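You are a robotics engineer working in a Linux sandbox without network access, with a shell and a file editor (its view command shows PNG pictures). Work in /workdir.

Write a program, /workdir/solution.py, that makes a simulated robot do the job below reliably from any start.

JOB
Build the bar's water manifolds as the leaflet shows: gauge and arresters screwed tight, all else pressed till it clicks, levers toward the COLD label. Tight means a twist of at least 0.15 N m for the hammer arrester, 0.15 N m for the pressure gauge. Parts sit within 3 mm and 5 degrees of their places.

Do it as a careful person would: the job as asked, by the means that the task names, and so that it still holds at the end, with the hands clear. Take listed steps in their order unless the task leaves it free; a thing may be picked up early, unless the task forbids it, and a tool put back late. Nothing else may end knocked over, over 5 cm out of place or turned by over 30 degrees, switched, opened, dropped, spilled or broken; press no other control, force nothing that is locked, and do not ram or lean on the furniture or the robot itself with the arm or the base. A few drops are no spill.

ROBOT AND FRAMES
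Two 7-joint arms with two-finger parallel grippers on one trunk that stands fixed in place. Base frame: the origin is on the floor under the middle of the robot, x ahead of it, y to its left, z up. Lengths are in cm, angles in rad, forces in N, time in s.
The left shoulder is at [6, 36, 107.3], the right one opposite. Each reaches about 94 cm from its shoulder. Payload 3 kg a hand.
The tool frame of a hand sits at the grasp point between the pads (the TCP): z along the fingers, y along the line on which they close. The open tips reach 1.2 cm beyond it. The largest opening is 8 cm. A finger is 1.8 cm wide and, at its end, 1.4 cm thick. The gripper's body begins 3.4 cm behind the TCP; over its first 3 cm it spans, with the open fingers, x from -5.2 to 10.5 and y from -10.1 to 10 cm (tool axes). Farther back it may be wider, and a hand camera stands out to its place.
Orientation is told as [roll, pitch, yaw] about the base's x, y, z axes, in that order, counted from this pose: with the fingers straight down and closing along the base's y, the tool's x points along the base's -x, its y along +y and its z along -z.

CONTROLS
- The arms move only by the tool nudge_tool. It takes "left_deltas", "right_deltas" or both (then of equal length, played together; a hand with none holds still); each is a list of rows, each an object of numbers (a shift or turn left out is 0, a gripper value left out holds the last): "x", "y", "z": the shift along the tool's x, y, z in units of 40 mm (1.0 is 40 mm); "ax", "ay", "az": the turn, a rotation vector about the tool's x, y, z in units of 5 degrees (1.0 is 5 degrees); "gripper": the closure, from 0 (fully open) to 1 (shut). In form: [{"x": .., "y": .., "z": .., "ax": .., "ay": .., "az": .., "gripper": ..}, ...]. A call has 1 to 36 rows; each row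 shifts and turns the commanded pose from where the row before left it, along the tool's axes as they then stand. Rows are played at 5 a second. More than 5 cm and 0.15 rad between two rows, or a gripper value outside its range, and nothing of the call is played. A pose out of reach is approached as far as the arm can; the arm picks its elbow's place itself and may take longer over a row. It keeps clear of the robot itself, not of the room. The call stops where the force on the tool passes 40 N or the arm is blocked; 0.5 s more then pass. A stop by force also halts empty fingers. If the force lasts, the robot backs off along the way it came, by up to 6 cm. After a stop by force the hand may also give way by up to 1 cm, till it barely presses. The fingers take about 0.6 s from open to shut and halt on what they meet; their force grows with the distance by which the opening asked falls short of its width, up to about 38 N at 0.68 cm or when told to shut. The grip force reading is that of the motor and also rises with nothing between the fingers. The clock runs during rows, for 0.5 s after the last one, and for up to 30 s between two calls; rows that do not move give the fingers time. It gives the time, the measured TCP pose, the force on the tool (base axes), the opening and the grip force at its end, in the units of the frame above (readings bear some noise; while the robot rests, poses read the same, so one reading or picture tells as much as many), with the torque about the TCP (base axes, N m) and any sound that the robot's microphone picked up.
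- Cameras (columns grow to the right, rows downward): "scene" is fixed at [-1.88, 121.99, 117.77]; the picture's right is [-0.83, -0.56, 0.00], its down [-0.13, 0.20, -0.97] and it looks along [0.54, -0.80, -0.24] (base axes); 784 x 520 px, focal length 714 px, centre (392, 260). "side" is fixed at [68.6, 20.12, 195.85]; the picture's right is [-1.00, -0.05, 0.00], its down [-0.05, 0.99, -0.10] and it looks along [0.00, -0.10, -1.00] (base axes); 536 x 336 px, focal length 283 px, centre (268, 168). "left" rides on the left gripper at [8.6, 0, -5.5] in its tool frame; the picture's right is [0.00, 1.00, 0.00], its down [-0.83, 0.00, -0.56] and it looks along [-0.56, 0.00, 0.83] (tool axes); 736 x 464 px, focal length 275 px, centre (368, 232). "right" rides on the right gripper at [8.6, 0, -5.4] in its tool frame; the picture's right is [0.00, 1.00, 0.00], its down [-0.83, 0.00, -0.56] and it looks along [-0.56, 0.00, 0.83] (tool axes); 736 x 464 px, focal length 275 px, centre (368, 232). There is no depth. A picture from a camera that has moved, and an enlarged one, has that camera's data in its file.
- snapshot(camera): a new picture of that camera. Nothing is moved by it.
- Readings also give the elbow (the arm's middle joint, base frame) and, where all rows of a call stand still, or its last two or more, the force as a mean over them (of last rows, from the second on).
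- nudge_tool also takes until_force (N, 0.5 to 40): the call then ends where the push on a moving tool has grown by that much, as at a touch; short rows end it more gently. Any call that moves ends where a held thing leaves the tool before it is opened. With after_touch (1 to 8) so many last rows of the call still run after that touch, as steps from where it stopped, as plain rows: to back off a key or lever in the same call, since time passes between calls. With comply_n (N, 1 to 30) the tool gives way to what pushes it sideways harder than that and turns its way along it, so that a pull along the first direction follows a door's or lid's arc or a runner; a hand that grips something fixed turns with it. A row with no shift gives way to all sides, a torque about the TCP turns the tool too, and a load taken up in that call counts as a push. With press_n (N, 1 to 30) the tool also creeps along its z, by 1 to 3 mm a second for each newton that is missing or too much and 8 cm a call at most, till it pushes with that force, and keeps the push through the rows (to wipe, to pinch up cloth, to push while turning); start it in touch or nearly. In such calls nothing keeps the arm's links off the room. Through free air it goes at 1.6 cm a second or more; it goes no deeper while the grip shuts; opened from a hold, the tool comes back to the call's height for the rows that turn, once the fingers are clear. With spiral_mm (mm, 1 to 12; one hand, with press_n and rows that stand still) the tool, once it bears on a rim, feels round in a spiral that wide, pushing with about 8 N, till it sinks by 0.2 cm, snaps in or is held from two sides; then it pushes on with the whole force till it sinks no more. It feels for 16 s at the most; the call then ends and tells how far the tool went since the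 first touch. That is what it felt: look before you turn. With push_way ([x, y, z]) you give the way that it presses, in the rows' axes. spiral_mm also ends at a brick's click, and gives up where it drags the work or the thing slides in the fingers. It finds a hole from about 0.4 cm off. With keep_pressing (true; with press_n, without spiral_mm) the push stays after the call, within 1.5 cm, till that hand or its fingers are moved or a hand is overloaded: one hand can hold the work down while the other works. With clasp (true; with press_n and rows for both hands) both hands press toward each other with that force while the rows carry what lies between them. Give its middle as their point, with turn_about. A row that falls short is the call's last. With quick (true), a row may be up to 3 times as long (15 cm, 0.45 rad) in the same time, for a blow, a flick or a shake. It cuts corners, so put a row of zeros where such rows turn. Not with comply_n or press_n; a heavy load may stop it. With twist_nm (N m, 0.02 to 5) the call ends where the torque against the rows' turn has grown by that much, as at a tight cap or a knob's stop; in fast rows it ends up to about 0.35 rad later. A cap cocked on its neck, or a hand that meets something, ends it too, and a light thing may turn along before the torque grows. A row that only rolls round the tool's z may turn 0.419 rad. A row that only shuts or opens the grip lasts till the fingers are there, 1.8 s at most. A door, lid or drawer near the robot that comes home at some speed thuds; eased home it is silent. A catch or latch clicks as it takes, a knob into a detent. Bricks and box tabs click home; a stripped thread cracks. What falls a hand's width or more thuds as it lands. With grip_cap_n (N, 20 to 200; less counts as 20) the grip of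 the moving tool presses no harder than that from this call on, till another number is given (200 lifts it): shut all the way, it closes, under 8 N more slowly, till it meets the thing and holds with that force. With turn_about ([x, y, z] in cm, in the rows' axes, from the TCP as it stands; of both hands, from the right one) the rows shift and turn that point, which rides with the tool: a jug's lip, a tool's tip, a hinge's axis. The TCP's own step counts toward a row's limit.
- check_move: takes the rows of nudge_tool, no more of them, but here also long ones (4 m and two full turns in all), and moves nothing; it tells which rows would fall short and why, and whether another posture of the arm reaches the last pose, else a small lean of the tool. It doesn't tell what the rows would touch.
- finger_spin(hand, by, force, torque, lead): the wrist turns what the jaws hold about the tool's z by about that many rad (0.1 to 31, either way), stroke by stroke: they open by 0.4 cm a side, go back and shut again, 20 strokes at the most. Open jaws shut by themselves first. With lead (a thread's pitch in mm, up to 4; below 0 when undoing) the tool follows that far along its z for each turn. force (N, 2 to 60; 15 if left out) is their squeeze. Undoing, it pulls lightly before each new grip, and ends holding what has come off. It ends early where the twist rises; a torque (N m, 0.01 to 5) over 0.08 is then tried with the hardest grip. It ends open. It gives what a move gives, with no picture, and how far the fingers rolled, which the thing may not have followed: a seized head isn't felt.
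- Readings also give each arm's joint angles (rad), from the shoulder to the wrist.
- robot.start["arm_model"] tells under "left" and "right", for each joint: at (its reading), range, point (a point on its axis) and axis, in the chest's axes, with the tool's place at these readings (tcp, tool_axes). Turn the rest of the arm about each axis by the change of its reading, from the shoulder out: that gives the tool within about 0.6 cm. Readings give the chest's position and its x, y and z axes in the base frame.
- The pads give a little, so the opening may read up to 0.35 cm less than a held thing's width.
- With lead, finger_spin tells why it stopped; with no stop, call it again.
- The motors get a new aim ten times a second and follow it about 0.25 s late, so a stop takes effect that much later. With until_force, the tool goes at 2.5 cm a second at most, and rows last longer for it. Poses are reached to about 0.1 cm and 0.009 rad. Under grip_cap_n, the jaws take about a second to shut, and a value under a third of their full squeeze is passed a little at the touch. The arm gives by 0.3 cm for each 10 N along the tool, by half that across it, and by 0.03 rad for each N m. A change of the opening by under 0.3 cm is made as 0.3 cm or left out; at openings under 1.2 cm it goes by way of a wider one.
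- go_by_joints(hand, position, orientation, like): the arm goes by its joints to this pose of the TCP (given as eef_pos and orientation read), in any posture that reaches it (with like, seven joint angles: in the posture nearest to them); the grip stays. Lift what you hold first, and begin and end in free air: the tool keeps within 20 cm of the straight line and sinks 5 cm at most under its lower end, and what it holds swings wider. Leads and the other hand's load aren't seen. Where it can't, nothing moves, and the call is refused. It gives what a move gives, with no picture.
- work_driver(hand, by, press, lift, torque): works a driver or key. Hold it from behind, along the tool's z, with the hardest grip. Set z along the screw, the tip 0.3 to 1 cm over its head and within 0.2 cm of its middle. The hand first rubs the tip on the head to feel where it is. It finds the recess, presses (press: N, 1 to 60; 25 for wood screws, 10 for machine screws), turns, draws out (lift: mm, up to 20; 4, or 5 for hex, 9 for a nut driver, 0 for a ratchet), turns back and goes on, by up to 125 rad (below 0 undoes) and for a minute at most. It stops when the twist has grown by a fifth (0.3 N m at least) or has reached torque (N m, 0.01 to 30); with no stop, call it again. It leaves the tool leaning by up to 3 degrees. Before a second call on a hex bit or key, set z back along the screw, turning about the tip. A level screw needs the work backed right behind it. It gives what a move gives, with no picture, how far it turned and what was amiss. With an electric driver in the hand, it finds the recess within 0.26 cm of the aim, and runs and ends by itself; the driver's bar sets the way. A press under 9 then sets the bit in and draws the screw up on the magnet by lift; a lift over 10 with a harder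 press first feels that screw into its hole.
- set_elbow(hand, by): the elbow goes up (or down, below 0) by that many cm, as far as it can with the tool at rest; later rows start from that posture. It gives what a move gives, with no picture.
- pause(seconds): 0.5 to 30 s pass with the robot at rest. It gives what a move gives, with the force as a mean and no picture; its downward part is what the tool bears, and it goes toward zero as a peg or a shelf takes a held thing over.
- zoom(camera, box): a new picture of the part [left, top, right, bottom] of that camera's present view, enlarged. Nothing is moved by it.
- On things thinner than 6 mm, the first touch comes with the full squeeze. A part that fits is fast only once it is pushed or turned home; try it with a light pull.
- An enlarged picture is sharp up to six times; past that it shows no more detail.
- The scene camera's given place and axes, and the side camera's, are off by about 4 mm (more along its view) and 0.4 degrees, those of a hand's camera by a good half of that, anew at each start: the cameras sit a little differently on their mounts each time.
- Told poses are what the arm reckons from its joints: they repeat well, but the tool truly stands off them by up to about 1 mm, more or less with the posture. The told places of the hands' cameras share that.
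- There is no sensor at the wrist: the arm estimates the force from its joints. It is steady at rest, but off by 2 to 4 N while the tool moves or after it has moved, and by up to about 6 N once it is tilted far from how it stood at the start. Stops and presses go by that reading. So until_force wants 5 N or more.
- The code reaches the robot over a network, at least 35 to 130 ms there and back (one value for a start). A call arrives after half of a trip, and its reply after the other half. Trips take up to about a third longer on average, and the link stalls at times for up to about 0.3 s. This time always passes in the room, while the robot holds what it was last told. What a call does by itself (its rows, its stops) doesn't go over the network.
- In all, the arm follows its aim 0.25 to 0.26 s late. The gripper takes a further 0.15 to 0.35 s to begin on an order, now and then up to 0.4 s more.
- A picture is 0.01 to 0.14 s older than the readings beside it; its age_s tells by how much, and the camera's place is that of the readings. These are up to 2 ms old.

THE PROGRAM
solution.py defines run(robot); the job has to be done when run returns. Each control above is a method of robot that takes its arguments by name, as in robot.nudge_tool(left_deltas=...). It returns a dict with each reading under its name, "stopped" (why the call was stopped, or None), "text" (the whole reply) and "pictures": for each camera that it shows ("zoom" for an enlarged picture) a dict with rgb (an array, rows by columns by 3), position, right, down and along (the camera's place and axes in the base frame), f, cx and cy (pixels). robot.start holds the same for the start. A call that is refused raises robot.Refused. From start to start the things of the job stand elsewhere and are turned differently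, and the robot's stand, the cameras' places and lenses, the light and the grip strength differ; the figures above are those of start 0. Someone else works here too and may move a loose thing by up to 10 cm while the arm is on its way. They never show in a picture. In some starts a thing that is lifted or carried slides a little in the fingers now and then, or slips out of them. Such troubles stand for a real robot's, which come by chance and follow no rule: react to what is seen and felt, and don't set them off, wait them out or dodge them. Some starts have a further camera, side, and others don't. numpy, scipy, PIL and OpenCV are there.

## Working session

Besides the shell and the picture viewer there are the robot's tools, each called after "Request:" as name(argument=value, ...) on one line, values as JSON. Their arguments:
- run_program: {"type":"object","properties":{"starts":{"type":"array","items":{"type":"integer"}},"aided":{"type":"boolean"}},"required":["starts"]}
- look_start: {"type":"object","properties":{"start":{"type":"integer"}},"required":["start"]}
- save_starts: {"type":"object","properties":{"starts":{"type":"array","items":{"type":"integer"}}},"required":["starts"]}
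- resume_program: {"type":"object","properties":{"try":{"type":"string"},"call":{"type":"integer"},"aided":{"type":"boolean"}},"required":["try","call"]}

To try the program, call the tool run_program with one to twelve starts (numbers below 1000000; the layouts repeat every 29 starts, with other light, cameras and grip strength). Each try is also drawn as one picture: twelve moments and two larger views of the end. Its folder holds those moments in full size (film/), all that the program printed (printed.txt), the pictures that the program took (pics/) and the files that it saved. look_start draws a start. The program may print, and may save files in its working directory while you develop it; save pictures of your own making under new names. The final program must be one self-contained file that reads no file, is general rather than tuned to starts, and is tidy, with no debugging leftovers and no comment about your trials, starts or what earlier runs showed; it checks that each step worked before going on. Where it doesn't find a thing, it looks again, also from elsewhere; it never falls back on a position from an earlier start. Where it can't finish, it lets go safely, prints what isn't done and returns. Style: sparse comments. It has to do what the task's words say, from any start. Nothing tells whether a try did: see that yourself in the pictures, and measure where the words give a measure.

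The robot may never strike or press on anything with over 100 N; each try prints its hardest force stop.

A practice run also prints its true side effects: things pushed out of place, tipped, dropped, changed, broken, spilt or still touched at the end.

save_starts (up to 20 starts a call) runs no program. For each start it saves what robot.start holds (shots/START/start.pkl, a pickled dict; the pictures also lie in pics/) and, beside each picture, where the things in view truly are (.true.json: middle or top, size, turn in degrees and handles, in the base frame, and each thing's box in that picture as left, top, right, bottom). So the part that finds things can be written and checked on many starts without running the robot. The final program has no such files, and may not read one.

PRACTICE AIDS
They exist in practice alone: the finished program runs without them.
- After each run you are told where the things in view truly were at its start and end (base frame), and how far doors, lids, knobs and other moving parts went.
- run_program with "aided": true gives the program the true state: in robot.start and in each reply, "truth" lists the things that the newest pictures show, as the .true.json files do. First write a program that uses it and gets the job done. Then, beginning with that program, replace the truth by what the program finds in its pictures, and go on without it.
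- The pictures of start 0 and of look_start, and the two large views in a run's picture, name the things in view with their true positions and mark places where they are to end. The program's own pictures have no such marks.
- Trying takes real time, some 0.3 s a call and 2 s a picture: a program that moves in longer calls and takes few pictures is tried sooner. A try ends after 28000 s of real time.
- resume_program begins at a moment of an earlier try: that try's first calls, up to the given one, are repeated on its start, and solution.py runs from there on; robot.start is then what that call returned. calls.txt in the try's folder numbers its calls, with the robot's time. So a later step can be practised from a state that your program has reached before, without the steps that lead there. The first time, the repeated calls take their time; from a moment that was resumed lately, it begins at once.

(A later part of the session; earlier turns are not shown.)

```bash
cd /workdir; cat src/g_plan.py
```

```text
Grip = namedtuple("Grip", "tool width cost fits skew slack", defaults=(False, 0, 1.5))
Move = namedtuple("Move", "hand part grasp held grip goal cost")
LEANS = (0, 12, 24, 36, 42, 48, 54, 60, 66, 72, 90, 105, 120, 132)
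SPINS = np.arange(24) * 15 * DEG
DOWNWARD = pose(R=DOWN)
EXTRA_MOVE = 1.0
# Places along a part's axis where it can be pinched, and its width there.
SHAFTS = {"arrester": ((0.8, 2, 3.3, 4.1, 4.9, 6, 7.2), 2.52), "valve": ((-2.9, 2.9), 2.45),
          "stub": ((0.6, 2, 3.3, 4.6, 6), 1.56)}


def hull_points(solids, pitch):
    points = np.vstack([scan(solids, np.eye(4), pitch, [X, -X, Y, -Y, Z])[0]] + [s.v for s in solids])
    return points[np.unique(np.round(points / pitch * 1.5), axis=0, return_index=True)[1]]


FINGER = hull_points([box((-0.9, 0, -0.7), (0.9, 1.45, 1.2), HIDDEN), box((-1.1, 0.4, -3.4), (1.1, 2.6, -2.4), HIDDEN),
                      box((-1, 0.3, -2.4), (1, 2.0, -1.3), HIDDEN)], 0.7)
BODY = hull_points([block([(3, 10.2, -11), (2.6, 10.2, -6), (1.9, 10.2, -3.4)], HIDDEN),
                    box((-5.25, -1.6, -8.1), (-3.1, 1.6, -4.4), HIDDEN), box((-2, -11, -16), (2, 11, -11), HIDDEN),
                    lathe([(4.6, -17), (4.6, -11)], HIDDEN, sides=12), box((3, -0.8, -10), (8, 0.8, -7), HIDDEN),
                    block([(0.95, 1.3, -1.35), (0.95, 1.3, 1.35)], HIDDEN, pose((9.35, 0, -6.63), rot(Y * 56 * DEG)))],
                   1.3)


def finger_points(openings):
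    one = FINGER + np.reshape(openings, (-1, 1, 1)) / 2 * Y
    return np.concatenate([one, one * (1, -1, 1)], 1)


def opening(grip):
    return min(8, grip.width / np.cos(grip.skew) + 2.6 * abs(np.tan(grip.skew)) + grip.slack)


def clear_of(kind, G, width):
    """Whether the hand at G touches the part nowhere but between its pads."""
    points = apply(G, np.vstack([*finger_points([width + 0.25, width + 1.5]), BODY]))
    return not any((points @ s.n.T < s.d + 0.08).all(1).any() for s in SOLIDS[kind])


def grasps(at, spins, leans, height, lying):
    """Tool poses on a round handle along z; lying is how high its axis is when it lies on the bench."""
    for spin, lean, side in product(spins, [a * DEG for a in leans], (1, -1)):
        if lean or side > 0:
            c, s = np.cos(lean), np.sin(lean)
            ahead = max(1.2 * c + 0.9 * s, 1.0)
            off = max(0, 1.2 * s + 0.9 * abs(c) + 0.22 - lying) * (lean > 20 * DEG)
            yield at @ turn(Z * spin) @ pose((side * off, 0, height(ahead))) @ turn(Y * side * lean) @ DOWNWARD, lean


def pinch(rest, handle, yaw, roll, pitch, width):
    """The tool, open to that width, as low over a handle of a lying part as the bench allows."""
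    R = rot(Z * yaw) @ rot(X * roll) @ rot(Y * pitch) @ DOWN
    up, handle = rot(Z * yaw) @ rot(X * roll) @ Z, apply(rest, handle)
    low = apply(pose(handle, R), finger_points([width])[0])[:, 2].min()
    return inv(rest) @ pose(handle + up * (0.2 - low) / up[2], R)


def valve_grips():
    for end in np.eye(4), turn(Y * np.pi):
        for spin in -14 * DEG, 14 * DEG:
            for G, _ in grasps(end, (spin, spin + np.pi), LEANS[2:], lambda ahead: 1.85 + ahead, 1.25):
                if G[1, 2] > 0:
                    yield Grip(G, 2.45, 0.3)
        for spin, back in product(np.arange(-2, 3) * 15 * DEG, (0, 1)):
            for G, lean in grasps(end, [spin + np.pi * (back - 0.5)], LEANS[:4], lambda _: 2.35, 9):
                yield Grip(G, 2.45, spin ** 2 + lean, not lean and not back and end[2, 2] > 0)
    for rest, side, pitch in product(RESTS["valve"][1:3], (1, -1), range(-50, 51, 10)):
        yield Grip(pinch(rest, (0, 0, 0), side * np.pi / 2, 0, pitch * DEG, 7.6), 6.1, 0.6)


def manifold_grips(kind, middle, clamps):
    for x in OUTLETS:
        cost, close = ((x - middle) / 4) ** 2, abs(x - middle) < 3.5
        for G, lean in grasps(pose(X * x), (np.pi / 2, -np.pi / 2), LEANS, lambda ahead: 4.15 + ahead, 1.8):
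            for out, back in (0, 0), (0.4, 0), (0.8, 0), (0.4, 0.5), (0.8, 0.5):
                moved = shifted(G, (0, -back * np.sign(G[1, 2]), out))
                if clear_of(kind, moved, 1.57):
                    yield Grip(moved, 1.57, cost + out + 2 * back, close and lean < 0.5)
                    break
        spins = [s for s in SPINS[::2] if abs(np.cos(s)) > 0.1]
        for G, lean in grasps(pose(X * x), spins, LEANS[:3], lambda _: 5.4, 9):
            yield Grip(G, 1.57, cost + 0.4, close and lean < 0.5)
    for x, width in [(x, 3.85) for x in clamps] + [(x, 2.84) for x in (-2.75, 2.75) if x not in clamps]:
        at = pose((x, 0, 2.15 if width < 3 else 1.92)) @ ALONG_X @ turn(Z * np.pi / 2)
        for G, _ in grasps(at, (0, np.pi), range(54, 127, 12), lambda _: 0, 1.8):
            yield Grip(G, width, ((x - middle) / 5) ** 2 + 0.3)


def round_grips(kind, width, lying, top, lower, most):
    for G, lean in grasps(np.eye(4), [0], LEANS, lambda _: top, lying):
        yield Grip(G, width, lean * (lean <= most), lean <= most)
    for height, diameter in lower:
        for G, _ in grasps(np.eye(4), [0], LEANS[5:], lambda _: height, lying):
            if clear_of(kind, G, diameter + 0.3):
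                yield Grip(G, diameter, 0.3)


@lru_cache
def far_grips(family):
    """Less sure grips on a lying part: narrow, rolled, or skew, so that the closing fingers swing the part."""
    heights, width = SHAFTS.get(family, ((), 0))
    ways = [(0, 0, 1.5), (0, 0, 0.6), (8, 0, 1.5), (8, 0, 0.6), (15, 0, 1.5)]
    ways += [(0, 20, 1.2), (8, 20, 1.2), (0, 35, 1.2), (0, 45, 1.2), (0, 52, 1.2)] * (family != "valve")
    found, pitches = [], {s * a for a in (0, 10, 20, 30, 36, 40, 44, 48, 54) for s in (1, -1)}
    for z, pitch, (roll, skew, slack), rest in product(heights, pitches, ways, RESTS.get(family, [])[1:3]):
        overhang = (1.8 + width * np.sin(skew * DEG)) / np.cos(skew * DEG) / 2 - 0.3
        for r, s, yaw in set(product((roll, -roll), (skew, -skew), (0, np.pi))):
            if not skew or overhang < z < 8.2 - overhang:
                grip = Grip(None, width, 2.5 + roll / 6 + skew / 12 - slack, False, s * DEG, slack)
                found.append(grip._replace(tool=pinch(rest, Z * z, yaw, r * DEG, pitch * DEG, opening(grip))))
    return found


def handles(part):
    """Where the fingers can close on the part as it lies: (middle, closing direction, width)."""
    if part.family == "manifold":
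        shafts = [(pose((x, 0, 2.15)) @ ALONG_X, 3.0) for x in np.arange(14.4, part.cloud[:, 0].min() + 0.5, -1.8)]
        shafts += [(pose((x, 0, 5.4)), 1.57) for x in OUTLETS]
    else:
        heights, width = SHAFTS.get(part.family, ((2.6,), 4.6))
        shafts = [(pose(Z * z), width) for z in heights]
    for at, width in shafts:
        middle, axis = (part.T @ at)[:3, 3], (part.T @ at)[:3, 2]
        for spin in np.arange(28) * np.pi / 14:
            yield middle, rot(axis * spin) @ unit(np.cross(axis, Z + 1e-6 * X)), width
    for way in (1, -1) if part.family == "valve" else ():
        yield part.T[:3, 3], way * part.T[:3, 2], 6.1


def free_grips(part):
    """Grips for a part that lies anyhow; bite is how far the pads reach past the handle's middle."""
    back, centre = inv(part.T), part.middle()
    for middle, y, width in handles(part):
        if abs(y[2]) < 0.45:
            x = unit(np.cross(Z, y))
            R, cost = np.c_[x, y, np.cross(x, y)], 3 + 3 * abs(y[2]) + ((middle - centre) ** 2).sum() / 16
            for pitch, bite in product(np.arange(-60, 61, 12) * DEG, (1.0, 0.65, 0.3)):
                lift = 1.2 * np.cos(pitch) + 0.9 * abs(np.sin(pitch)) - bite
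                G = back @ pose(middle - lift * R[:, 2], R @ rot(Y * pitch))
                yield from (Grip(G, width, cost + 2.5 - bite - slack, slack=slack) for slack in (1.5, 0.6))


GRIPS = {"cold manifold": list(manifold_grips("cold manifold", 0, (-8.8, 8.8))),
         "hot manifold": list(manifold_grips("hot manifold", 3.3, (-2.75, 8.8))),
         "valve": list(valve_grips()),
         "stub": list(round_grips("hot stub", 1.82, 0.82, 7.6, [(4.2, 1.56), (1.6, 1.56)], 0.25)),
         "arrester": list(round_grips("arrester", 2.52, 1.28, 6.6, [(4.6, 2.52), (2.8, 2.52)], 0)),
         "gauge": list(round_grips("gauge", 4.5, 2.3, 2.9, [(-0.15, 2.4)], 0))}
GRIPS["board"] = [g._replace(tool=SEATS[row + " manifold"][0] @ g.tool) for row in ROWS
                  for g in GRIPS["cold manifold"] if g.fits]


class Ground:
    """The heights of what stands on the bench, each widened by a choice of margins (cm)."""
    LO, SHAPE, CELL = np.array([10.0, -90.0]), (460, 740), 0.25

    def __init__(self, things):
        top, self.maps = np.full(self.SHAPE, BENCH, np.float32), {}
        for thing in things:
            points = apply(thing.T, thing.cloud)
            np.maximum.at(top.reshape(-1), self.index(points), points[:, 2].astype(np.float32))
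        for k in range(1, 35):
            top = cv2.dilate(top, cv2.getStructuringElement(cv2.MORPH_RECT if k % 2 else cv2.MORPH_CROSS, (3, 3)))
            if k * self.CELL in (0.25, 0.75, 1.5, 2.5, 3.5, 6.5, 8.5):
                self.maps[k * self.CELL] = top

    @classmethod
    def index(cls, points):
        cells = ((points[..., :2] - cls.LO) / cls.CELL).astype(np.int32)
        return np.clip(cells[..., 0], 0, cls.SHAPE[0] - 1) * cls.SHAPE[1] + np.clip(cells[..., 1], 0, cls.SHAPE[1] - 1)

    def top(self, points, margin):
        return self.maps[margin].reshape(-1)[self.index(points)]

    def room(self, points, margin):
        return (points[..., 2] - self.top(points, margin)).min(-1)

    def arm_room(self, balls):
        return np.minimum(self.room(balls, 3.5) - 6, self.room(balls, 6.5) - 3)


def rate(hand, tools, openings, ground, bare):
    """The cost of each tool pose: inf where it is out of reach or meets something (the fingers: something on bare)."""
    cost, openings = np.full(len(tools), np.inf), np.broadcast_to(openings, len(tools))
    within = np.flatnonzero(np.linalg.norm(tools[:, :3, 3] - 20.7 * tools[:, :3, 2] - hand.shoulder, axis=1) < 81)
    for i in np.array_split(within, len(within) // 400 + 1):
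        tips = apply_each(tools[i], finger_points(openings[i]))
        fits = bare.room(tips, 0.25) > 0.1
        i, tight = i[fits], bare.room(tips[fits], 0.75) < 0
        body = apply_each(tools[i], BODY)
        fits = ground.room(body, 0.75) > 0.45
        i, tight = i[fits], 0.6 * tight[fits] + 0.4 * np.clip(1.5 - ground.room(body[fits], 1.5), 0, 2)
        strain, _, balls = postures(tools[i], hand.shoulder, hand.side)
        room = ground.arm_room(balls)
        crowded = 0.3 * np.clip(6 - ground.room(balls, 8.5), 0, 3) + 4 * np.maximum(0, 0.6 - room)
        cost[i] = np.where(room > 0, strain + tight + crowded, np.inf)
    return cost + 0.8 * (1 - tools[:, 2, 2] ** 2) + 6 * np.maximum(0, 0.62 + tools[:, 2, 2])


def variants(part):
    """The poses that a part may be taken to have; a lying round part is turned as in its rest first."""
    T, axis = part.T, part.T[:3, 2]
    if part.family not in ROUND:
        return [T]
    if abs(axis[2]) > 0.8:
        return [T @ turn(Z * spin) for spin in SPINS]
    level = pose(T[:3, 3], np.c_[np.cross(unit(np.cross(Z, axis)), axis), unit(np.cross(Z, axis)), axis])
    return [level, level @ turn(Z * np.pi)]


def layings(part):
    """The ways to lay the part on its side."""
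    rests = RESTS[part.family][1:3]
    return [rests[0], rests[0] @ turn(Z * np.pi)] if part.family in ROUND else rests


def grips(part):
    return GRIPS.get(part.kind) or GRIPS[part.family]


def sensible(tools):
    return (tools[..., 2, 2] < -0.3) & (np.abs(tools[..., 2, 1]) < 0.3)


def rated(part, pairs, hands, things):
    """Those of these (pose of the part, grip) that a hand can take, as moves without a goal, cheapest first."""
    bare, ground, found = Ground(things), Ground(things + [part]), []
    options = [Move(None, part, nudged(T @ g.tool, np.r_[0, 0, 0, Z * g.skew]), inv(g.tool), g, None, g.cost)
               for T, g in pairs]
    for hand in hands if options else ():
        costs = rate(hand, np.array([m.grasp for m in options]), [opening(m.grip) for m in options], ground, bare)
        found += [m._replace(hand=hand, cost=m.cost + c) for m, c in zip(options, costs) if c < np.inf]
    return sorted(found, key=lambda m: m.cost)


def free_holds(part, some, hands, things, count):
    found = rated(part, [(part.T, g) for g in some], hands, things)
    return list(islice((m for m in found if clear_of(part.kind, m.grip.tool, m.grip.width)), count))


def holds(part, hands, things, anyhow=False):
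    """The ways to take hold of the part and lift it, cheapest first."""
    def usable(poses, some):
        return rated(part, [(T, g) for T, g in product(poses, some) if sensible(T @ g.tool)], hands, things)

    found = usable(variants(part), grips(part))
    if not any(m.cost < 2.5 for m in found) and abs(part.T[2, 2]) < 0.8:
        found += usable(variants(part)[:1], far_grips(part.family))
    if anyhow and not any(m.cost < 4 for m in found):
        part_as_laid = part.at(variants(part)[0])
        some = [g for g in free_grips(part_as_laid) if g.cost < 7 and sensible(part_as_laid.T @ g.tool)]
        found += [m._replace(part=part) for m in free_holds(part_as_laid, some, hands, things, 150)]
    return sorted(found, key=lambda m: m.cost)


def moves(options, goals, costs, ground):
    """The best move to each of the goals that has one, cheapest first."""
    goals, costs = np.reshape(goals, (-1, 4, 4)), np.ravel(costs)
    best, tried, worked = [None] * len(goals), set(), []
    for option in options:
        tools, key = goals @ inv(option.held), (option.hand, id(option.grip))
        i = np.flatnonzero(sensible(tools) & (costs < np.inf))
        if len(i) and key not in tried and worked.count(option.hand) < 6:
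            tried.add(key)
            total = rate(option.hand, tools[i], option.grip.width + option.grip.slack, ground, ground)
            total += option.cost + costs[i]
            total += 0.15 * np.arccos(np.clip(tools[i, :3, 0] @ option.grasp[:3, 0], -1, 1))
            worked += [option.hand] * int(total.min() < np.inf)
            for k, cost in zip(i, total):
                if cost < (best[k].cost if best[k] else np.inf):
                    best[k] = option._replace(goal=goals[k], cost=cost)
    return sorted(filter(None, best), key=lambda m: m.cost)


def brink(part, area):
    """For each cell: the danger that the part, let fall there, leaves the bench."""
    inward = ndimage.distance_transform_edt(area) - ndimage.distance_transform_edt(~area)
    rolls = part.family in ("arrester", "stub")
    return np.maximum(0, (18 if rolls else 9) - inward.reshape(-1) * Ground.CELL) ** 2 / 50


def as_it_hangs(part):
    return pose(Z * (part.T[2, 3] - apply(part.T, part.cloud)[:, 2].min()), part.T[:3, :3])


def spots(part, rests, ground, area, merit, count=16):
    """Poses (place by turn) in which the part can rest on free bench inside area, and their costs."""
    free = area & (ground.maps[0.25] < BENCH + 0.1)
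< truncated lines 290-295 >
...(1) for T in turned]).T
    cost = np.where(room > 1.2, 0.05 * np.maximum(0, 6 - room) ** 2, np.inf)
    cost += (merit(cells) + 0.7 * brink(part, area)[Ground.index(cells)])[:, None]
    rank, chosen = cost.min(1), []
    while len(chosen) < count and rank.min() < np.inf:
        chosen.append(rank.argmin())
        rank[np.linalg.norm(cells - cells[chosen[-1]], axis=1) < 6] = np.inf
    return np.reshape([[shifted(T, cells[i]) for T in turned] for i in chosen], (-1, len(turned), 4, 4)), cost[chosen]


def distances(hand, points):
    return np.linalg.norm(points[..., :2] - hand.shoulder[:2], axis=-1)


class Route:
    """The ways from the bench to some seats, for one part among things that stay where they are."""

    def __init__(self, part, seats, hands, things, area):
        self.part, self.hands, self.things, self.ground, self.area = part, hands, things, Ground(things), area
        self.seats = np.array([T @ turn(Z * a) for T in seats for a in (SPINS if part.family in ROUND else [0])])
        last = [(rate(hand, self.seats @ g.tool, opening(g), self.ground, self.ground).min() + g.cost, hand, g)
                for hand, g in product(hands, grips(part)) if g.fits]
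        self.last = sorted((f for f in last if f[0] < np.inf), key=lambda f: f[0])

    def places(self, options, rests, count):
        def merit(cells):
            reach = [np.min([np.maximum(0, np.abs(distances(h, cells) - 60) - 10) for h in hands or self.hands], 0)
                     for hands in ({m.hand for m in options}, {f[1] for f in self.last[:6]})]
            come, go = (np.linalg.norm(cells - p, axis=1) for p in (self.part.middle(), self.seats[:, :3, 3].mean(0)))
            return 0.1 * sum(reach) + 0.01 * (come + go) + 0.1 * np.maximum(0, 24 - go)

        return spots(self.part, rests, self.ground, self.area, merit, count if options else 0)

    def onward(self, goals, ways):
        """For each goal, the cost of going on from there by the best of these (cost, hand, grip)."""
        best = np.full(goals.shape[:-2], np.inf)
        for cost, hand, grip in ways:
            tools = goals @ grip.tool
            i = sensible(tools)
            best[i] = np.minimum(best[i], cost + rate(hand, tools[i], opening(grip), self.ground, self.ground))
        return best

    def direct(self, options):
        """The best move to a seat; far seats come first, so that later parts need not be lifted over them."""
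        fitting = {(hand, id(grip)) for _, hand, grip in self.last}
        options = [m for m in options if (m.hand, id(m.grip)) in fitting]
        way = np.linalg.norm(self.seats[:, :2, 3] - self.part.middle()[:2], axis=1)
        return moves(options, self.seats, 0.06 * (way.max() - way), self.ground)[:1]

    def upright(self, options, count=16):
        """The best move that stands the part where it can be taken to a seat."""
        goals, costs = self.places(options, RESTS[self.part.family][:1], count)
        onward = self.onward(goals, [f for hand in self.hands for f in [f for f in self.last if f[1] is hand][:5]])
        if self.part.family in ROUND:
            onward = onward.min(1, keepdims=True)
        return smoothest(moves(options, goals, costs + onward + EXTRA_MOVE, self.ground))

    def lying(self, options):
        """The best move that lays the part where it can be stood up."""
        goals, costs = self.places(options, layings(self.part), 10)
        raising = [g for g in grips(self.part) if g.cost < 0.7 and -0.7 < g.tool[2, 2] < -0.45]
        if self.part.family in ROUND:
            raising += [g._replace(tool=turn(Z * np.pi) @ g.tool) for g in raising]
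        onward = self.onward(goals, [(g.cost, hand, g) for hand, g in product(self.hands, raising)])
        found = [m for m in moves(options, goals, costs + onward, self.ground) if not near(m.goal, self.part.T, 4, 40)]
        for move in found[:4]:
            for then in self.upright(holds(self.part.at(move.goal), self.hands, self.things), 8):
                return [move._replace(cost=move.cost + then.cost)]
        return []

    def best(self, options):
        """The first move of the cheapest way to a seat."""
        found = []
        for way, enough in (self.direct, 4), (self.upright, 7), (self.lying, 0):
            found = sorted(found + way(options), key=lambda m: m.cost)
            if found and found[0].cost < enough:
                break
        return found[:1]

    def roomy(self, options):
        """Moves that leave the part, resting in any way, well clear of other things; those with a way on first."""
        space = clearances(self.things)

        def merit(cells):
            reach = np.min([np.abs(distances(hand, cells) - 60) for hand in self.hands], 0)
            return 0.1 * np.maximum(0, reach - 10) + 0.4 * np.maximum(0, 14 - space[Ground.index(cells)])

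        rests = RESTS[self.part.family][::3] + layings(self.part)
        found = moves(options, *spots(self.part, rests, self.ground, self.area, merit), self.ground)
        if options and not found:
            rests = [as_it_hangs(self.part.at(options[0].grasp @ options[0].held))]
            return [], moves(options, *spots(self.part, rests, self.ground, self.area, merit), self.ground)
        for move in found[:80:10]:
            for then in self.best(holds(self.part.at(move.goal), self.hands, self.things)):
                return [move._replace(cost=move.cost + then.cost + EXTRA_MOVE)], found
        return [], found

    def aside(self, options):
        """The best move that leaves the part on free bench."""
        return self.upright(options) or self.lying(options) or sum(self.roomy(options), [])[:1]


def inner_area(points):
    """The convex hull of the points less a margin, as a mask like Ground's."""
    cells = ((points[:, :2] - Ground.LO) / Ground.CELL).astype(np.int32)
    hull = cv2.fillConvexPoly(np.zeros(Ground.SHAPE, np.uint8), cv2.convexHull(cells[:, ::-1].copy()), 1)
    return ndimage.distance_transform_edt(hull) * Ground.CELL > 3


def clearances(things):
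    return (ndimage.distance_transform_edt(Ground(things).maps[0.25] < BENCH + 0.1) * Ground.CELL).reshape(-1)


def berth(board, rack, hands, fixed, loose, area):
    """How the board has to be shifted for the rack's hand to reach all outlets, and for any hand all nipples."""
    shifts = np.array([(x, y, 0.0) for x in range(-26, 9, 2) for y in range(-24, 25, 2)])
    outlets, nipples = (apply(board.T, [T[:3, 3] for kind in kinds for T in SEATS[kind]]) + shifts[:, None]
                        for kinds in (("cold stub", "hot stub"), ("arrester", "gauge")))
    hand = min(hands, key=lambda h: distances(h, rack.T[:3, 3]))
    reach = np.maximum(distances(hand, outlets).max(1), np.min([distances(h, nipples) for h in hands], 0).max(1))
    length = np.linalg.norm(shifts, axis=1)
    if reach[length.argmin()] < 77.5:
        return np.zeros(3)
    plate = apply(board.T, [(x, y, 0) for x in np.linspace(-18, 18, 19) for y in np.linspace(-8.5, 8.5, 7)])
    sweep = Ground.index(plate + shifts[:, None, None] * np.linspace(0, 1, 9)[:, None, None])
    space = clearances(fixed)[sweep].min(2)
    cost = 0.5 * np.maximum(0, reach - 75) + 0.04 * length + 0.3 * np.maximum(0, 5 - space[:, -1])
    cost += sum(0.4 * (clearances([t])[sweep].min((1, 2)) < 2.5) for t in loose)
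    core = apply(board.T, list(product((-13, 13), (-4, 4), [0]))) + shifts[:, None]
    safe = area.reshape(-1)[Ground.index(core)].all(1) & (space.min(1) > np.minimum(2.5, space[:, 0] - 0.3))
    return shifts[np.where(safe & (length > 3) | (length == 0), cost, np.inf).argmin()]


def pushes(part, way):
    """Poses of the tool with its shut fingertips just behind the part."""
    points, axis = apply(part.T, part.cloud), part.T[:3, 0 if part.family == "manifold" else 2]
    low = points[points[:, 2] < points[:, 2].min() + 2.6]
    rear = low[low @ way < (low @ way).min() + 0.3].mean(0)
    for aside, quarter, pitch in product((0, -0.7, 0.7), range(4), np.arange(-2, 3) * 18 * DEG):
        tip = rear - 2.3 * way + aside * np.cross(Z, way)
        lift = 1.2 * np.cos(pitch) + 0.9 * abs(np.sin(pitch)) - 0.35
        yield tool(tip + Z * lift, heading(axis) + quarter * np.pi / 2, pitch)


def slides(part, hands, things, area):
    """Moves that draw or push a part that can't be lifted to a freer or nearer place, best first."""
    bare, ground, points = Ground(things), Ground(things + [part]), apply(part.T, part.cloud[::4])
    axis, lengths = part.T[:3, 0 if part.family == "manifold" else 2], np.arange(0, 17, 2)
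    pulls, danger, found = free_holds(part, free_grips(part), hands, things, 8), brink(part, area), []
    for way in (rot(Z * (heading(axis) + spin)) @ X for spin in SPINS):
        shifts = lengths[:, None] * way
        cells, middles = Ground.index(points + shifts[:, None]), part.middle() + shifts
        caught = np.mean(bare.maps[0.25].reshape(-1)[cells] > points[:, 2] + 0.3, 1)
        risk = danger[Ground.index(middles)]
        safe = area.reshape(-1)[Ground.index(middles)] | (risk <= risk[0])
        free = np.logical_and.accumulate(safe & (caught < caught[0] + 0.04))
        plight = np.clip(bare.maps[3.5].reshape(-1)[cells] - points[:, 2].min(), 0, 4).mean(1) + 0.03 * lengths
        plight += 0.2 * np.maximum(0, np.min([distances(hand, middles) for hand in hands], 0) - 74)
        plight += 0.3 * risk
        if not (free & (plight < plight[0] - 0.1)).any():
            continue
        shoves = [Move(hand, part, T, inv(T) @ part.T, Grip(None, 0, 0, slack=0), None, 3)
                  for T in pushes(part, way) for hand in hands]
        for hand in hands:
            ways = [m for m in pulls + shoves if m.hand is hand]
            tools, gaps = np.array([m.grasp for m in ways]), np.array([opening(m.grip) for m in ways])
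            strain = np.where(gaps > 0, 0, rate(hand, tools, 0, ground, ground) + 3)
            for shift, gain in zip(shifts[free][1:], (plight[0] - plight)[free][1:]):
                i = np.flatnonzero(strain < np.inf)
                strain[i] = np.maximum(strain[i], rate(hand, pose(shift) @ tools[i], gaps[i], bare, bare))
                found += [ways[k]._replace(goal=shifted(part.T, shift), cost=0.1 * strain[k] - gain)
                          for k in np.argsort(strain)[:3] if strain[k] < np.inf and gain > 0.1]
    return sorted(found, key=lambda m: m.cost)


def detour(hand, part, start, end, things, area):
    """Up to two corners on the level way along which a dropped part would come to the least harm."""
    cells = np.indices(Ground.SHAPE).reshape(2, -1).T * Ground.CELL + Ground.LO
    hazard = 1 + brink(part, area) + 0.5 * np.maximum(0, np.abs(distances(hand, cells) - 60) - 17)
    hazard += 3 * np.clip(1 - clearances(things) / 5, 0, 1)
    hazard += 3 * (Ground(things).maps[1.5].reshape(-1) > BENCH + 4.5)
    nodes = np.vstack([start, end, np.argwhere(area[::20, ::20]) * 20 * Ground.CELL + Ground.LO])
    legs = nodes[None] - nodes[:, None]
    along = nodes[:, None, None] + legs[:, :, None] * np.linspace(0, 1, 24)[:, None]
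    length = np.linalg.norm(legs, axis=-1)
    cost = hazard[Ground.index(along)].mean(-1) * length + 4 * (length > 0)
    return nodes[list(np.unravel_index((cost[0, :, None] + cost + cost[1]).argmin(), cost.shape))]


def spread(T):
    """A tool pose as place, lean (a level rotation vector) and yaw."""
    axis = np.cross(-Z, T[:3, 2])
    lean = axis * np.arccos(np.clip(-T[2, 2], -1, 1)) / (np.linalg.norm(axis) + 1e-9)
    return np.r_[T[:3, 3], lean, heading(-rot(-lean) @ T[:3, 0])]


def leans(tools):
    return np.asarray(tools)[..., 2, 2] > -np.cos(20 * DEG)


def track(hand, start, roll, goal, pace, corners=()):
    """Even poses from the start (the wrist's roll there is given) by the corners to the goal."""
    ends = np.array([spread(start), spread(goal)])
    for end, angle in zip(ends, (roll, postures(goal[None], hand.shoulder, hand.side)[1][0, 6])):
        natural = hand.side * angle + heading(end[:3] - hand.shoulder)
        end[6] = natural + wrap(end[6] - natural)
    corners = np.vstack([ends[0, :2], *corners, ends[1, :2]])
    run = np.r_[0, np.cumsum(np.linalg.norm(np.diff(corners, axis=0), axis=1) + 1e-6)]
    change = ends[1] - ends[0]
    count = int(max(np.hypot(run[-1], change[2]) / pace, np.linalg.norm(change[3:]) / 0.125)) + 2
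    line = np.linspace(*ends, count)
    line[:, :2] = np.transpose([np.interp(np.linspace(0, run[-1], count), run, c) for c in corners.T])
    return np.array([pose(v[:3], rot(v[3:6]) @ rot(Z * v[6]) @ DOWN) for v in line])


def smoothest(found):
    """The cheapest of the moves, counting the cost of a wrist that has to fold or flip over on the way."""
    best = []
    for move in found[:60]:
        if best and move.cost >= best[0].cost:
            break
        hand, start, end = move.hand, shifted(move.grasp, Z * 5), shifted(move.goal @ inv(move.held), Z * 5)
        roll = postures(start[None], hand.shoulder, hand.side)[1][0, 6]
        joints = postures(track(hand, start, roll, end, 2.5), hand.shoulder, hand.side)[1]
        strain = 3 * max(0, -joints[:, 5].min()) + np.abs(np.diff(joints[:, 4])).max()
        best = [min(best + [move._replace(cost=move.cost + 3 * np.clip(strain - 1.3, 0, 1.5))], key=lambda m: m.cost)]
    return best


def path(hand, goal, ground, points, corners=()):
    """Poses that take the tool (and these points of it) up, and across above everything to over the goal.

    A load goes more slowly than an empty hand, and no higher than it has to; a manifold on its side may swing down.
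    """
    far = np.linalg.norm((goal - hand.aim)[:2, 3]) > 5
    pace, slope, lowest = (2.5, 1.5, 1.2) if hand.load else (4, 0, 10 if far else 3)
    line = track(hand, hand.aim, hand.joints[6], goal, pace, corners)
    count = len(line)
    on_side = max((T @ hand.held)[2, 2] for T in (hand.aim, goal)) < 0.5
    margin = 5.5 if hand.load and hand.load.family == "manifold" and on_side else 2
    ramp = slope * np.maximum(0, np.abs(np.arange(count) - np.arange(count)[:, None]) - 1)
    for _ in range(12):
        cost, _, balls = postures(line, hand.shoulder, hand.side)
        body = apply_each(line, points)
        top = ground.top(body, 2.5)
        room = (body[..., 2] - np.maximum(top + margin * (top > BENCH), BENCH + lowest)).min(1)
        room = np.minimum(room, np.where(cost < np.inf, ground.arm_room(balls) - 1.5 - 3.5 * leans(line), 0))
        if room.min() > -0.05 and cost.max() < np.inf:
            break
        line[:, 2, 3] = np.maximum(line[:, 2, 3], (np.where(room < 0, line[:, 2, 3] - room, 0) - ramp).max(1))
        out = (line[:, :3, 3] - hand.shoulder) * (1, 1, 0)
        out = unit(out) * np.sign(np.linalg.norm(out, axis=1) - 58)[:, None]
        line[:, :3, 3] -= out * ndimage.maximum_filter1d((cost == np.inf) * (room.min() > -0.05), 3)[:, None]
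    return [line[0]] * 2 * int(abs(hand.aim[2, 3] - line[0, 2, 3]) > 0.5) + list(line[1:]) + [line[-1]]
```

View /tmp/a.png

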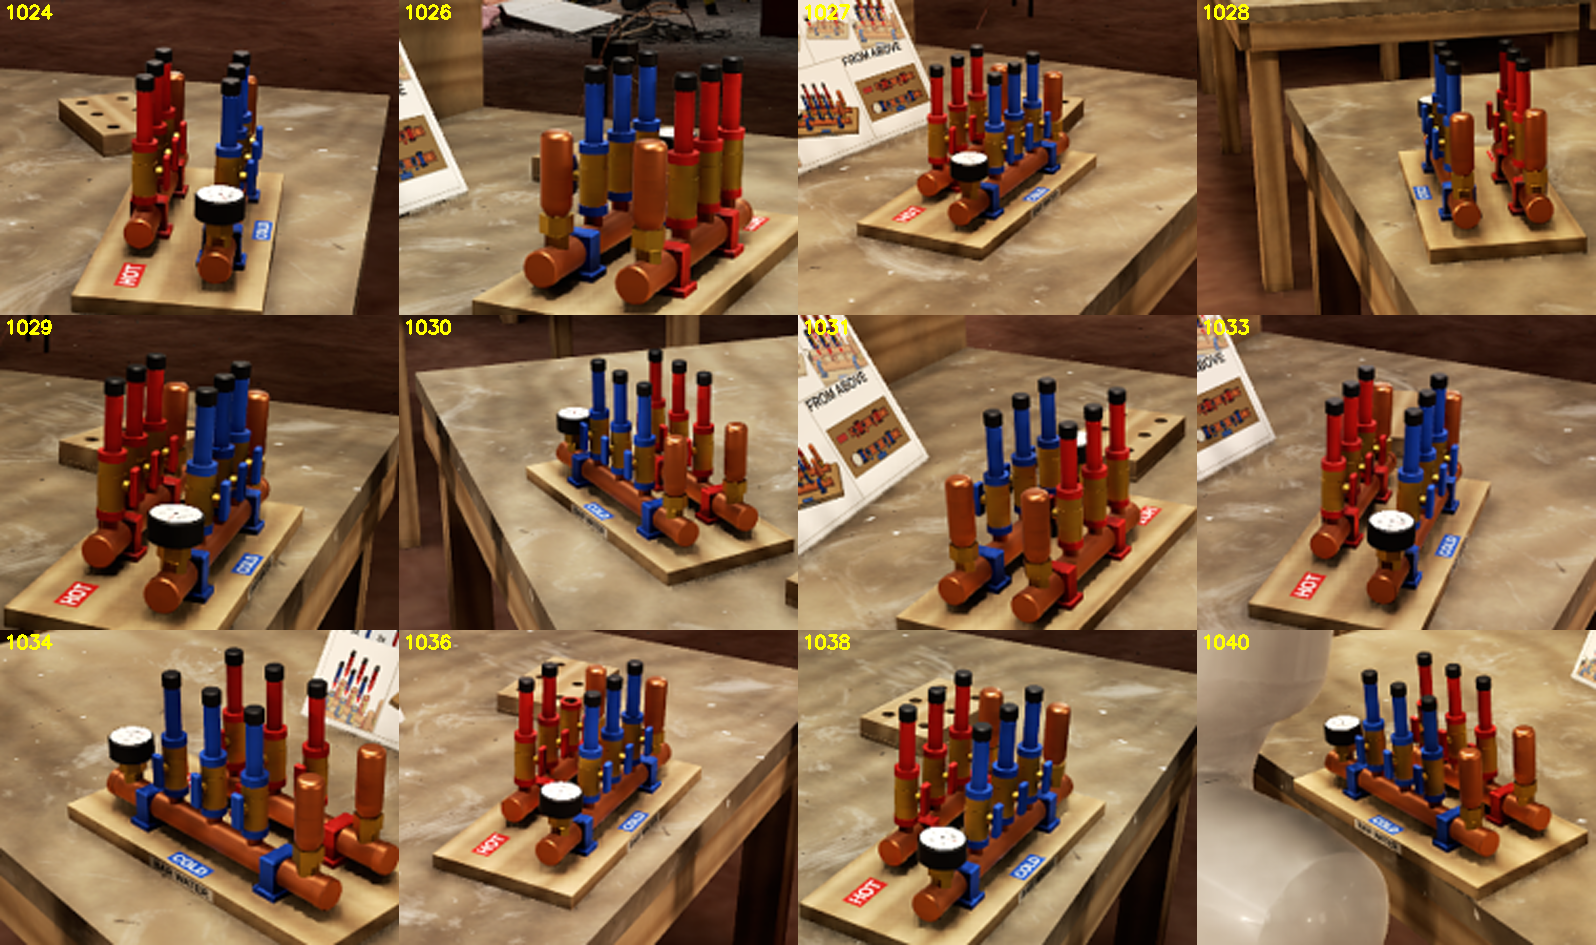

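```bash
cd /workdir; grep -n "detour\|brink" src/*.py; cat /tmp/drops.py | head -60; ls; ls dev
```

```text
src/g_plan.py:276:def brink(part, area):
src/g_plan.py:297:    cost += (merit(cells) + 0.7 * brink(part, area)[Ground.index(cells)])[:, None]
src/g_plan.py:443:    pulls, danger, found = free_holds(part, free_grips(part), hands, things, 8), brink(part, area), []
src/g_plan.py:470:def detour(hand, part, start, end, things, area):
src/g_plan.py:473:    hazard = 1 + brink(part, area) + 0.5 * np.maximum(0, np.abs(distances(hand, cells) - 60) - 17)
src/h_rig.py:97:                corners = detour(hand, hand.load, hand.aim[:2, 3], goal[:2, 3], self.things, self.area)
import re,glob,numpy as np,pickle
np.set_printoptions(precision=0,suppress=True)
num=lambda s:np.array([float(x) for x in re.findall(r'-?\d+\.?\d*',s)])
out=[]
for f in sorted(glob.glob('/workdir/runs/0*/log.txt')):
    L=open(f).read().split('\n'); mv=None; pos=None; inj=False; t0=0
    for i,l in enumerate(L):
        m=re.search(r'^\s*\d+\s+(\S+) MOVE (\w+) (.*?) \[(.*?)\] -> \[(.*?)\]',l)
        if m: mv=m; inj=False; t0=None; phase='carry'
        m=re.search(r'^\s*\d+\s+(\S+)\s+nudge_ \w \d+ .*?\[(-?\d[^\]]*)\] F .* w (\S+)',l)
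        if m:
            pos=num(m[2]); t=float(m[1])
            if t0 is None and float(m[3])<2.7 and mv: t0=t
        if 'INJECT' in l: inj=True
        if 'in hand' in l: phase='hover'
        if 'lower:' in l: phase='lowered'
        m=re.search(r'!! the (.*) slipped',l)
        if m and mv and ('stub' in m[1] or 'arrester' in m[1]):
            end=None
            for k in L[i:i+120]:
                e=re.search(r'locate %s \[[^\]]*\] (\w*) *\[(.*?)\]'%m[1],k)
                if e and e[1]!='LOST': end=(e[1],num(e[2])); break
                if 'MOVE' in k or 'nowhere' in k: break
            out.append((f.split('/')[-2],m[1],inj,phase,num(mv[4]),num(mv[5]),pos,end,t-(t0 or t)))
pickle.dump(out,open('/tmp/drops.pkl','wb'))
for o in out:
    if 'stub' in o[1]:
        r,k,inj,ph,a,b,p,e,dt=o
        print(r.replace('start',''),k[0],'I' if inj else 'n',ph[:3],'t%.0f'%dt,'from',a[:2],'to',b,'at',p,'togoal %.0f'%np.linalg.norm((p-b)[:2]),'->',(e[0][:1],e[1],'d',(e[1]-p)[:2]) if e else None)
print(len(out))
dev
pics
runs
shots
solution.py
src
start0
__pycache__
area0.npy
area1.npy
area10.npy
area11.npy
area12.npy
area13.npy
area14.npy
area15.npy
area16.npy
area17.npy
area18.npy
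area19.npy
area2.npy
area20.npy
area21.npy
area22.npy
area23.npy
area24.npy
area25.npy
area26.npy
area27.npy
area28.npy
area3.npy
area4.npy
area5.npy
area6.npy
area7.npy
area8.npy
area9.npy
base0.py
build.sh
data.py
elbow.py
endchk.py
ent.py
ex.py
exp12.py
exp_body.py
exp_drop.py
exp_head.py
exp_side.txt
found0.pkl
found1.pkl
found10.pkl
found11.pkl
found12.pkl
found13.pkl
found14.pkl
found15.pkl
found16.pkl
found17.pkl
found18.pkl
found19.pkl
found2.pkl
found20.pkl
found21.pkl
found22.pkl
found23.pkl
found24.pkl
found25.pkl
found26.pkl
found27.pkl
found28.pkl
found3.pkl
found4.pkl
found5.pkl
found6.pkl
found7.pkl
found8.pkl
found9.pkl
harvest.py
inhand.py
inject_off.txt
lg.py
lib.py
liftf.py
mont.py
moved.py
ov.py
pic.py
pivot.py
pp.py
pq.py
press.py
resume.txt
sag.py
screws.py
shape.py
slips.py
slips2.py
solution_051.py
solution_061.py
sub.py
suffix.py
swept.py
t_find.py
t_hunt.py
t_meas.py
t_plan.py
t_sim.py
t_state.py
t_surv.py
t_take.py
tint.py
tint2.py
top.py
why.py
yaw.py
```

```bash
cd /workdir; python /tmp/drops.py | tail -60
```

```text
028_14 h I car t8 from [ 68. -24.] to [61.  2. 84.] at [61.  2. 95.] togoal 0 -> None
028_3 h I car t7 from [ 83. -33.] to [ 75. -11.  84.] at [ 75. -11.  96.] togoal 0 -> ('S', array([ 75., -11.,  89.]), 'd', array([0., 0.]))
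028_3 c I car t4 from [ 85. -39.] to [66. -0. 84.] at [ 77. -39.  87.] togoal 40 -> ('S', array([ 81., -39.,  81.]), 'd', array([4., 0.]))
028_3 c I car t5 from [ 81. -39.] to [66. -0. 84.] at [ 67. -40.  90.] togoal 39 -> ('S', array([ 65., -39.,  75.]), 'd', array([-2.,  1.]))
029_35 c n car t2 from [ 72. -37.] to [63. -9. 84.] at [ 72. -37.  90.] togoal 29 -> ('S', array([ 72., -37.,  79.]), 'd', array([ 0., -0.]))
030_33 h n car t5 from [ 76. -36.] to [66. -3. 84.] at [ 78. -11.  91.] togoal 14 -> ('', array([ 89., -13.,  75.]), 'd', array([11., -2.]))
030_33 c n car t5 from [ 79. -31.] to [58.  2. 84.] at [ 79. -11.  89.] togoal 25 -> ('', array([ 86., -18.,  75.]), 'd', array([ 7., -7.]))
035_37 c n car t3 from [ 77. -24.] to [48. 18. 84.] at [ 77. -24.  92.] togoal 51 -> ('S', array([ 77., -24.,  79.]), 'd', array([-0., -0.]))
035_37 c n car t3 from [ 82. -13.] to [48. 18. 84.] at [ 81. -11.  87.] togoal 43 -> ('S', array([ 82., -13.,  79.]), 'd', array([ 2., -2.]))
035_41 h n car t3 from [ 73. -32.] to [73. -8. 84.] at [ 67. -27.  92.] togoal 20 -> ('', array([ 63., -30.,  75.]), 'd', array([-4., -3.]))
035_50 h n car t6 from [ 81. -30.] to [58. 16. 84.] at [70. -1. 90.] togoal 21 -> ('', array([74., -9., 75.]), 'd', array([ 4., -8.]))
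042_73 h n car t5 from [ 84. -35.] to [66.  7. 84.] at [ 80. -11.  93.] togoal 22 -> ('', array([ 80., -15.,  78.]), 'd', array([ 0., -4.]))
042_76 h n car t3 from [ 79. -30.] to [70. -4. 84.] at [ 79. -27.  87.] togoal 25 -> ('S', array([ 79., -30.,  79.]), 'd', array([-0., -3.]))
043_80 h n car t6 from [ 76. -36.] to [66.  9. 84.] at [ 72.   3. 102.] togoal 9 -> ('', array([75.,  0., 78.]), 'd', array([ 2., -2.]))
043_88 h n low t48 from [ 83. -26.] to [58. 13. 84.] at [59. 13. 94.] togoal 0 -> ('', array([72., 13., 75.]), 'd', array([13.,  0.]))
043_88 h n low t46 from [ 85. -14.] to [58. 13. 84.] at [58. 13. 94.] togoal 0 -> ('', array([70., 18., 75.]), 'd', array([11.,  5.]))
043_91 h n car t3 from [ 76. -36.] to [66.  3. 84.] at [ 76. -36.  93.] togoal 40 -> ('S', array([ 76., -36.,  79.]), 'd', array([0., 0.]))
045_89 c n car t4 from [ 73. -40.] to [63. -1. 84.] at [ 80. -30.  87.] togoal 34 -> ('', array([ 79., -27.,  75.]), 'd', array([-1.,  3.]))
045_89 c n car t6 from [ 60. -54.] to [63. -1. 84.] at [ 58.  -6. 102.] togoal 7 -> None
045_98 h n car t6 from [ 80. -29.] to [57. 10. 84.] at [72.  2. 94.] togoal 18 -> ('', array([81., -1., 75.]), 'd', array([ 8., -2.]))
046_102 c n car t3 from [ 73. -28.] to [59.  5. 84.] at [ 72. -25.  92.] togoal 33 -> ('S', array([ 73., -27.,  79.]), 'd', array([ 1., -3.]))
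046_102 c n car t3 from [ 81. -30.] to [60. -0. 84.] at [ 81. -25.  87.] togoal 33 -> ('S', array([ 81., -30.,  79.]), 'd', array([ 0., -5.]))
047_120 h n car t5 from [ 82. -25.] to [64.  6. 84.] at [75. -1. 92.] togoal 13 -> ('', array([77., -9., 75.]), 'd', array([ 2., -8.]))
047_137 c n car t4 from [70. 18.] to [67. -3. 84.] at [ 69.  12. 101.] togoal 15 -> ('S', array([69., 11., 76.]), 'd', array([-0., -1.]))
052_1004 h n car t5 from [ 75. -37.] to [70. -4. 84.] at [77. -8. 95.] togoal 9 -> ('', array([ 81., -15.,  75.]), 'd', array([ 4., -7.]))
053_195 h n car t3 from [ 75. -24.] to [62.  9. 84.] at [ 75. -21.  87.] togoal 32 -> ('S', array([ 75., -24.,  79.]), 'd', array([-0., -4.]))
053_195 h n car t5 from [ 75. -24.] to [62.  9. 84.] at [67.  6. 96.] togoal 5 -> ('', array([70., 12., 75.]), 'd', array([3., 6.]))
060_321 c n car t4 from [ 67. -47.] to [ 64. -12.  84.] at [ 58. -31.  89.] togoal 20 -> ('', array([ 59., -35.,  78.]), 'd', array([ 1., -4.]))
060_341 c n car t3 from [ 76. -30.] to [58.  3. 84.] at [ 76. -26.  87.] togoal 34 -> ('S', array([ 76., -30.,  79.]), 'd', array([ 0., -4.]))
060_341 h n car t5 from [ 76. -36.] to [66. -3. 84.] at [ 81. -19.  89.] togoal 22 -> ('', array([ 80., -16.,  75.]), 'd', array([-0.,  3.]))
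060_341 h n car t4 from [ 62. -42.] to [ 62. -42.  74.] at [ 64. -44.  78.] togoal 3 -> ('', array([ 62., -41.,  75.]), 'd', array([-2.,  3.]))
63
```

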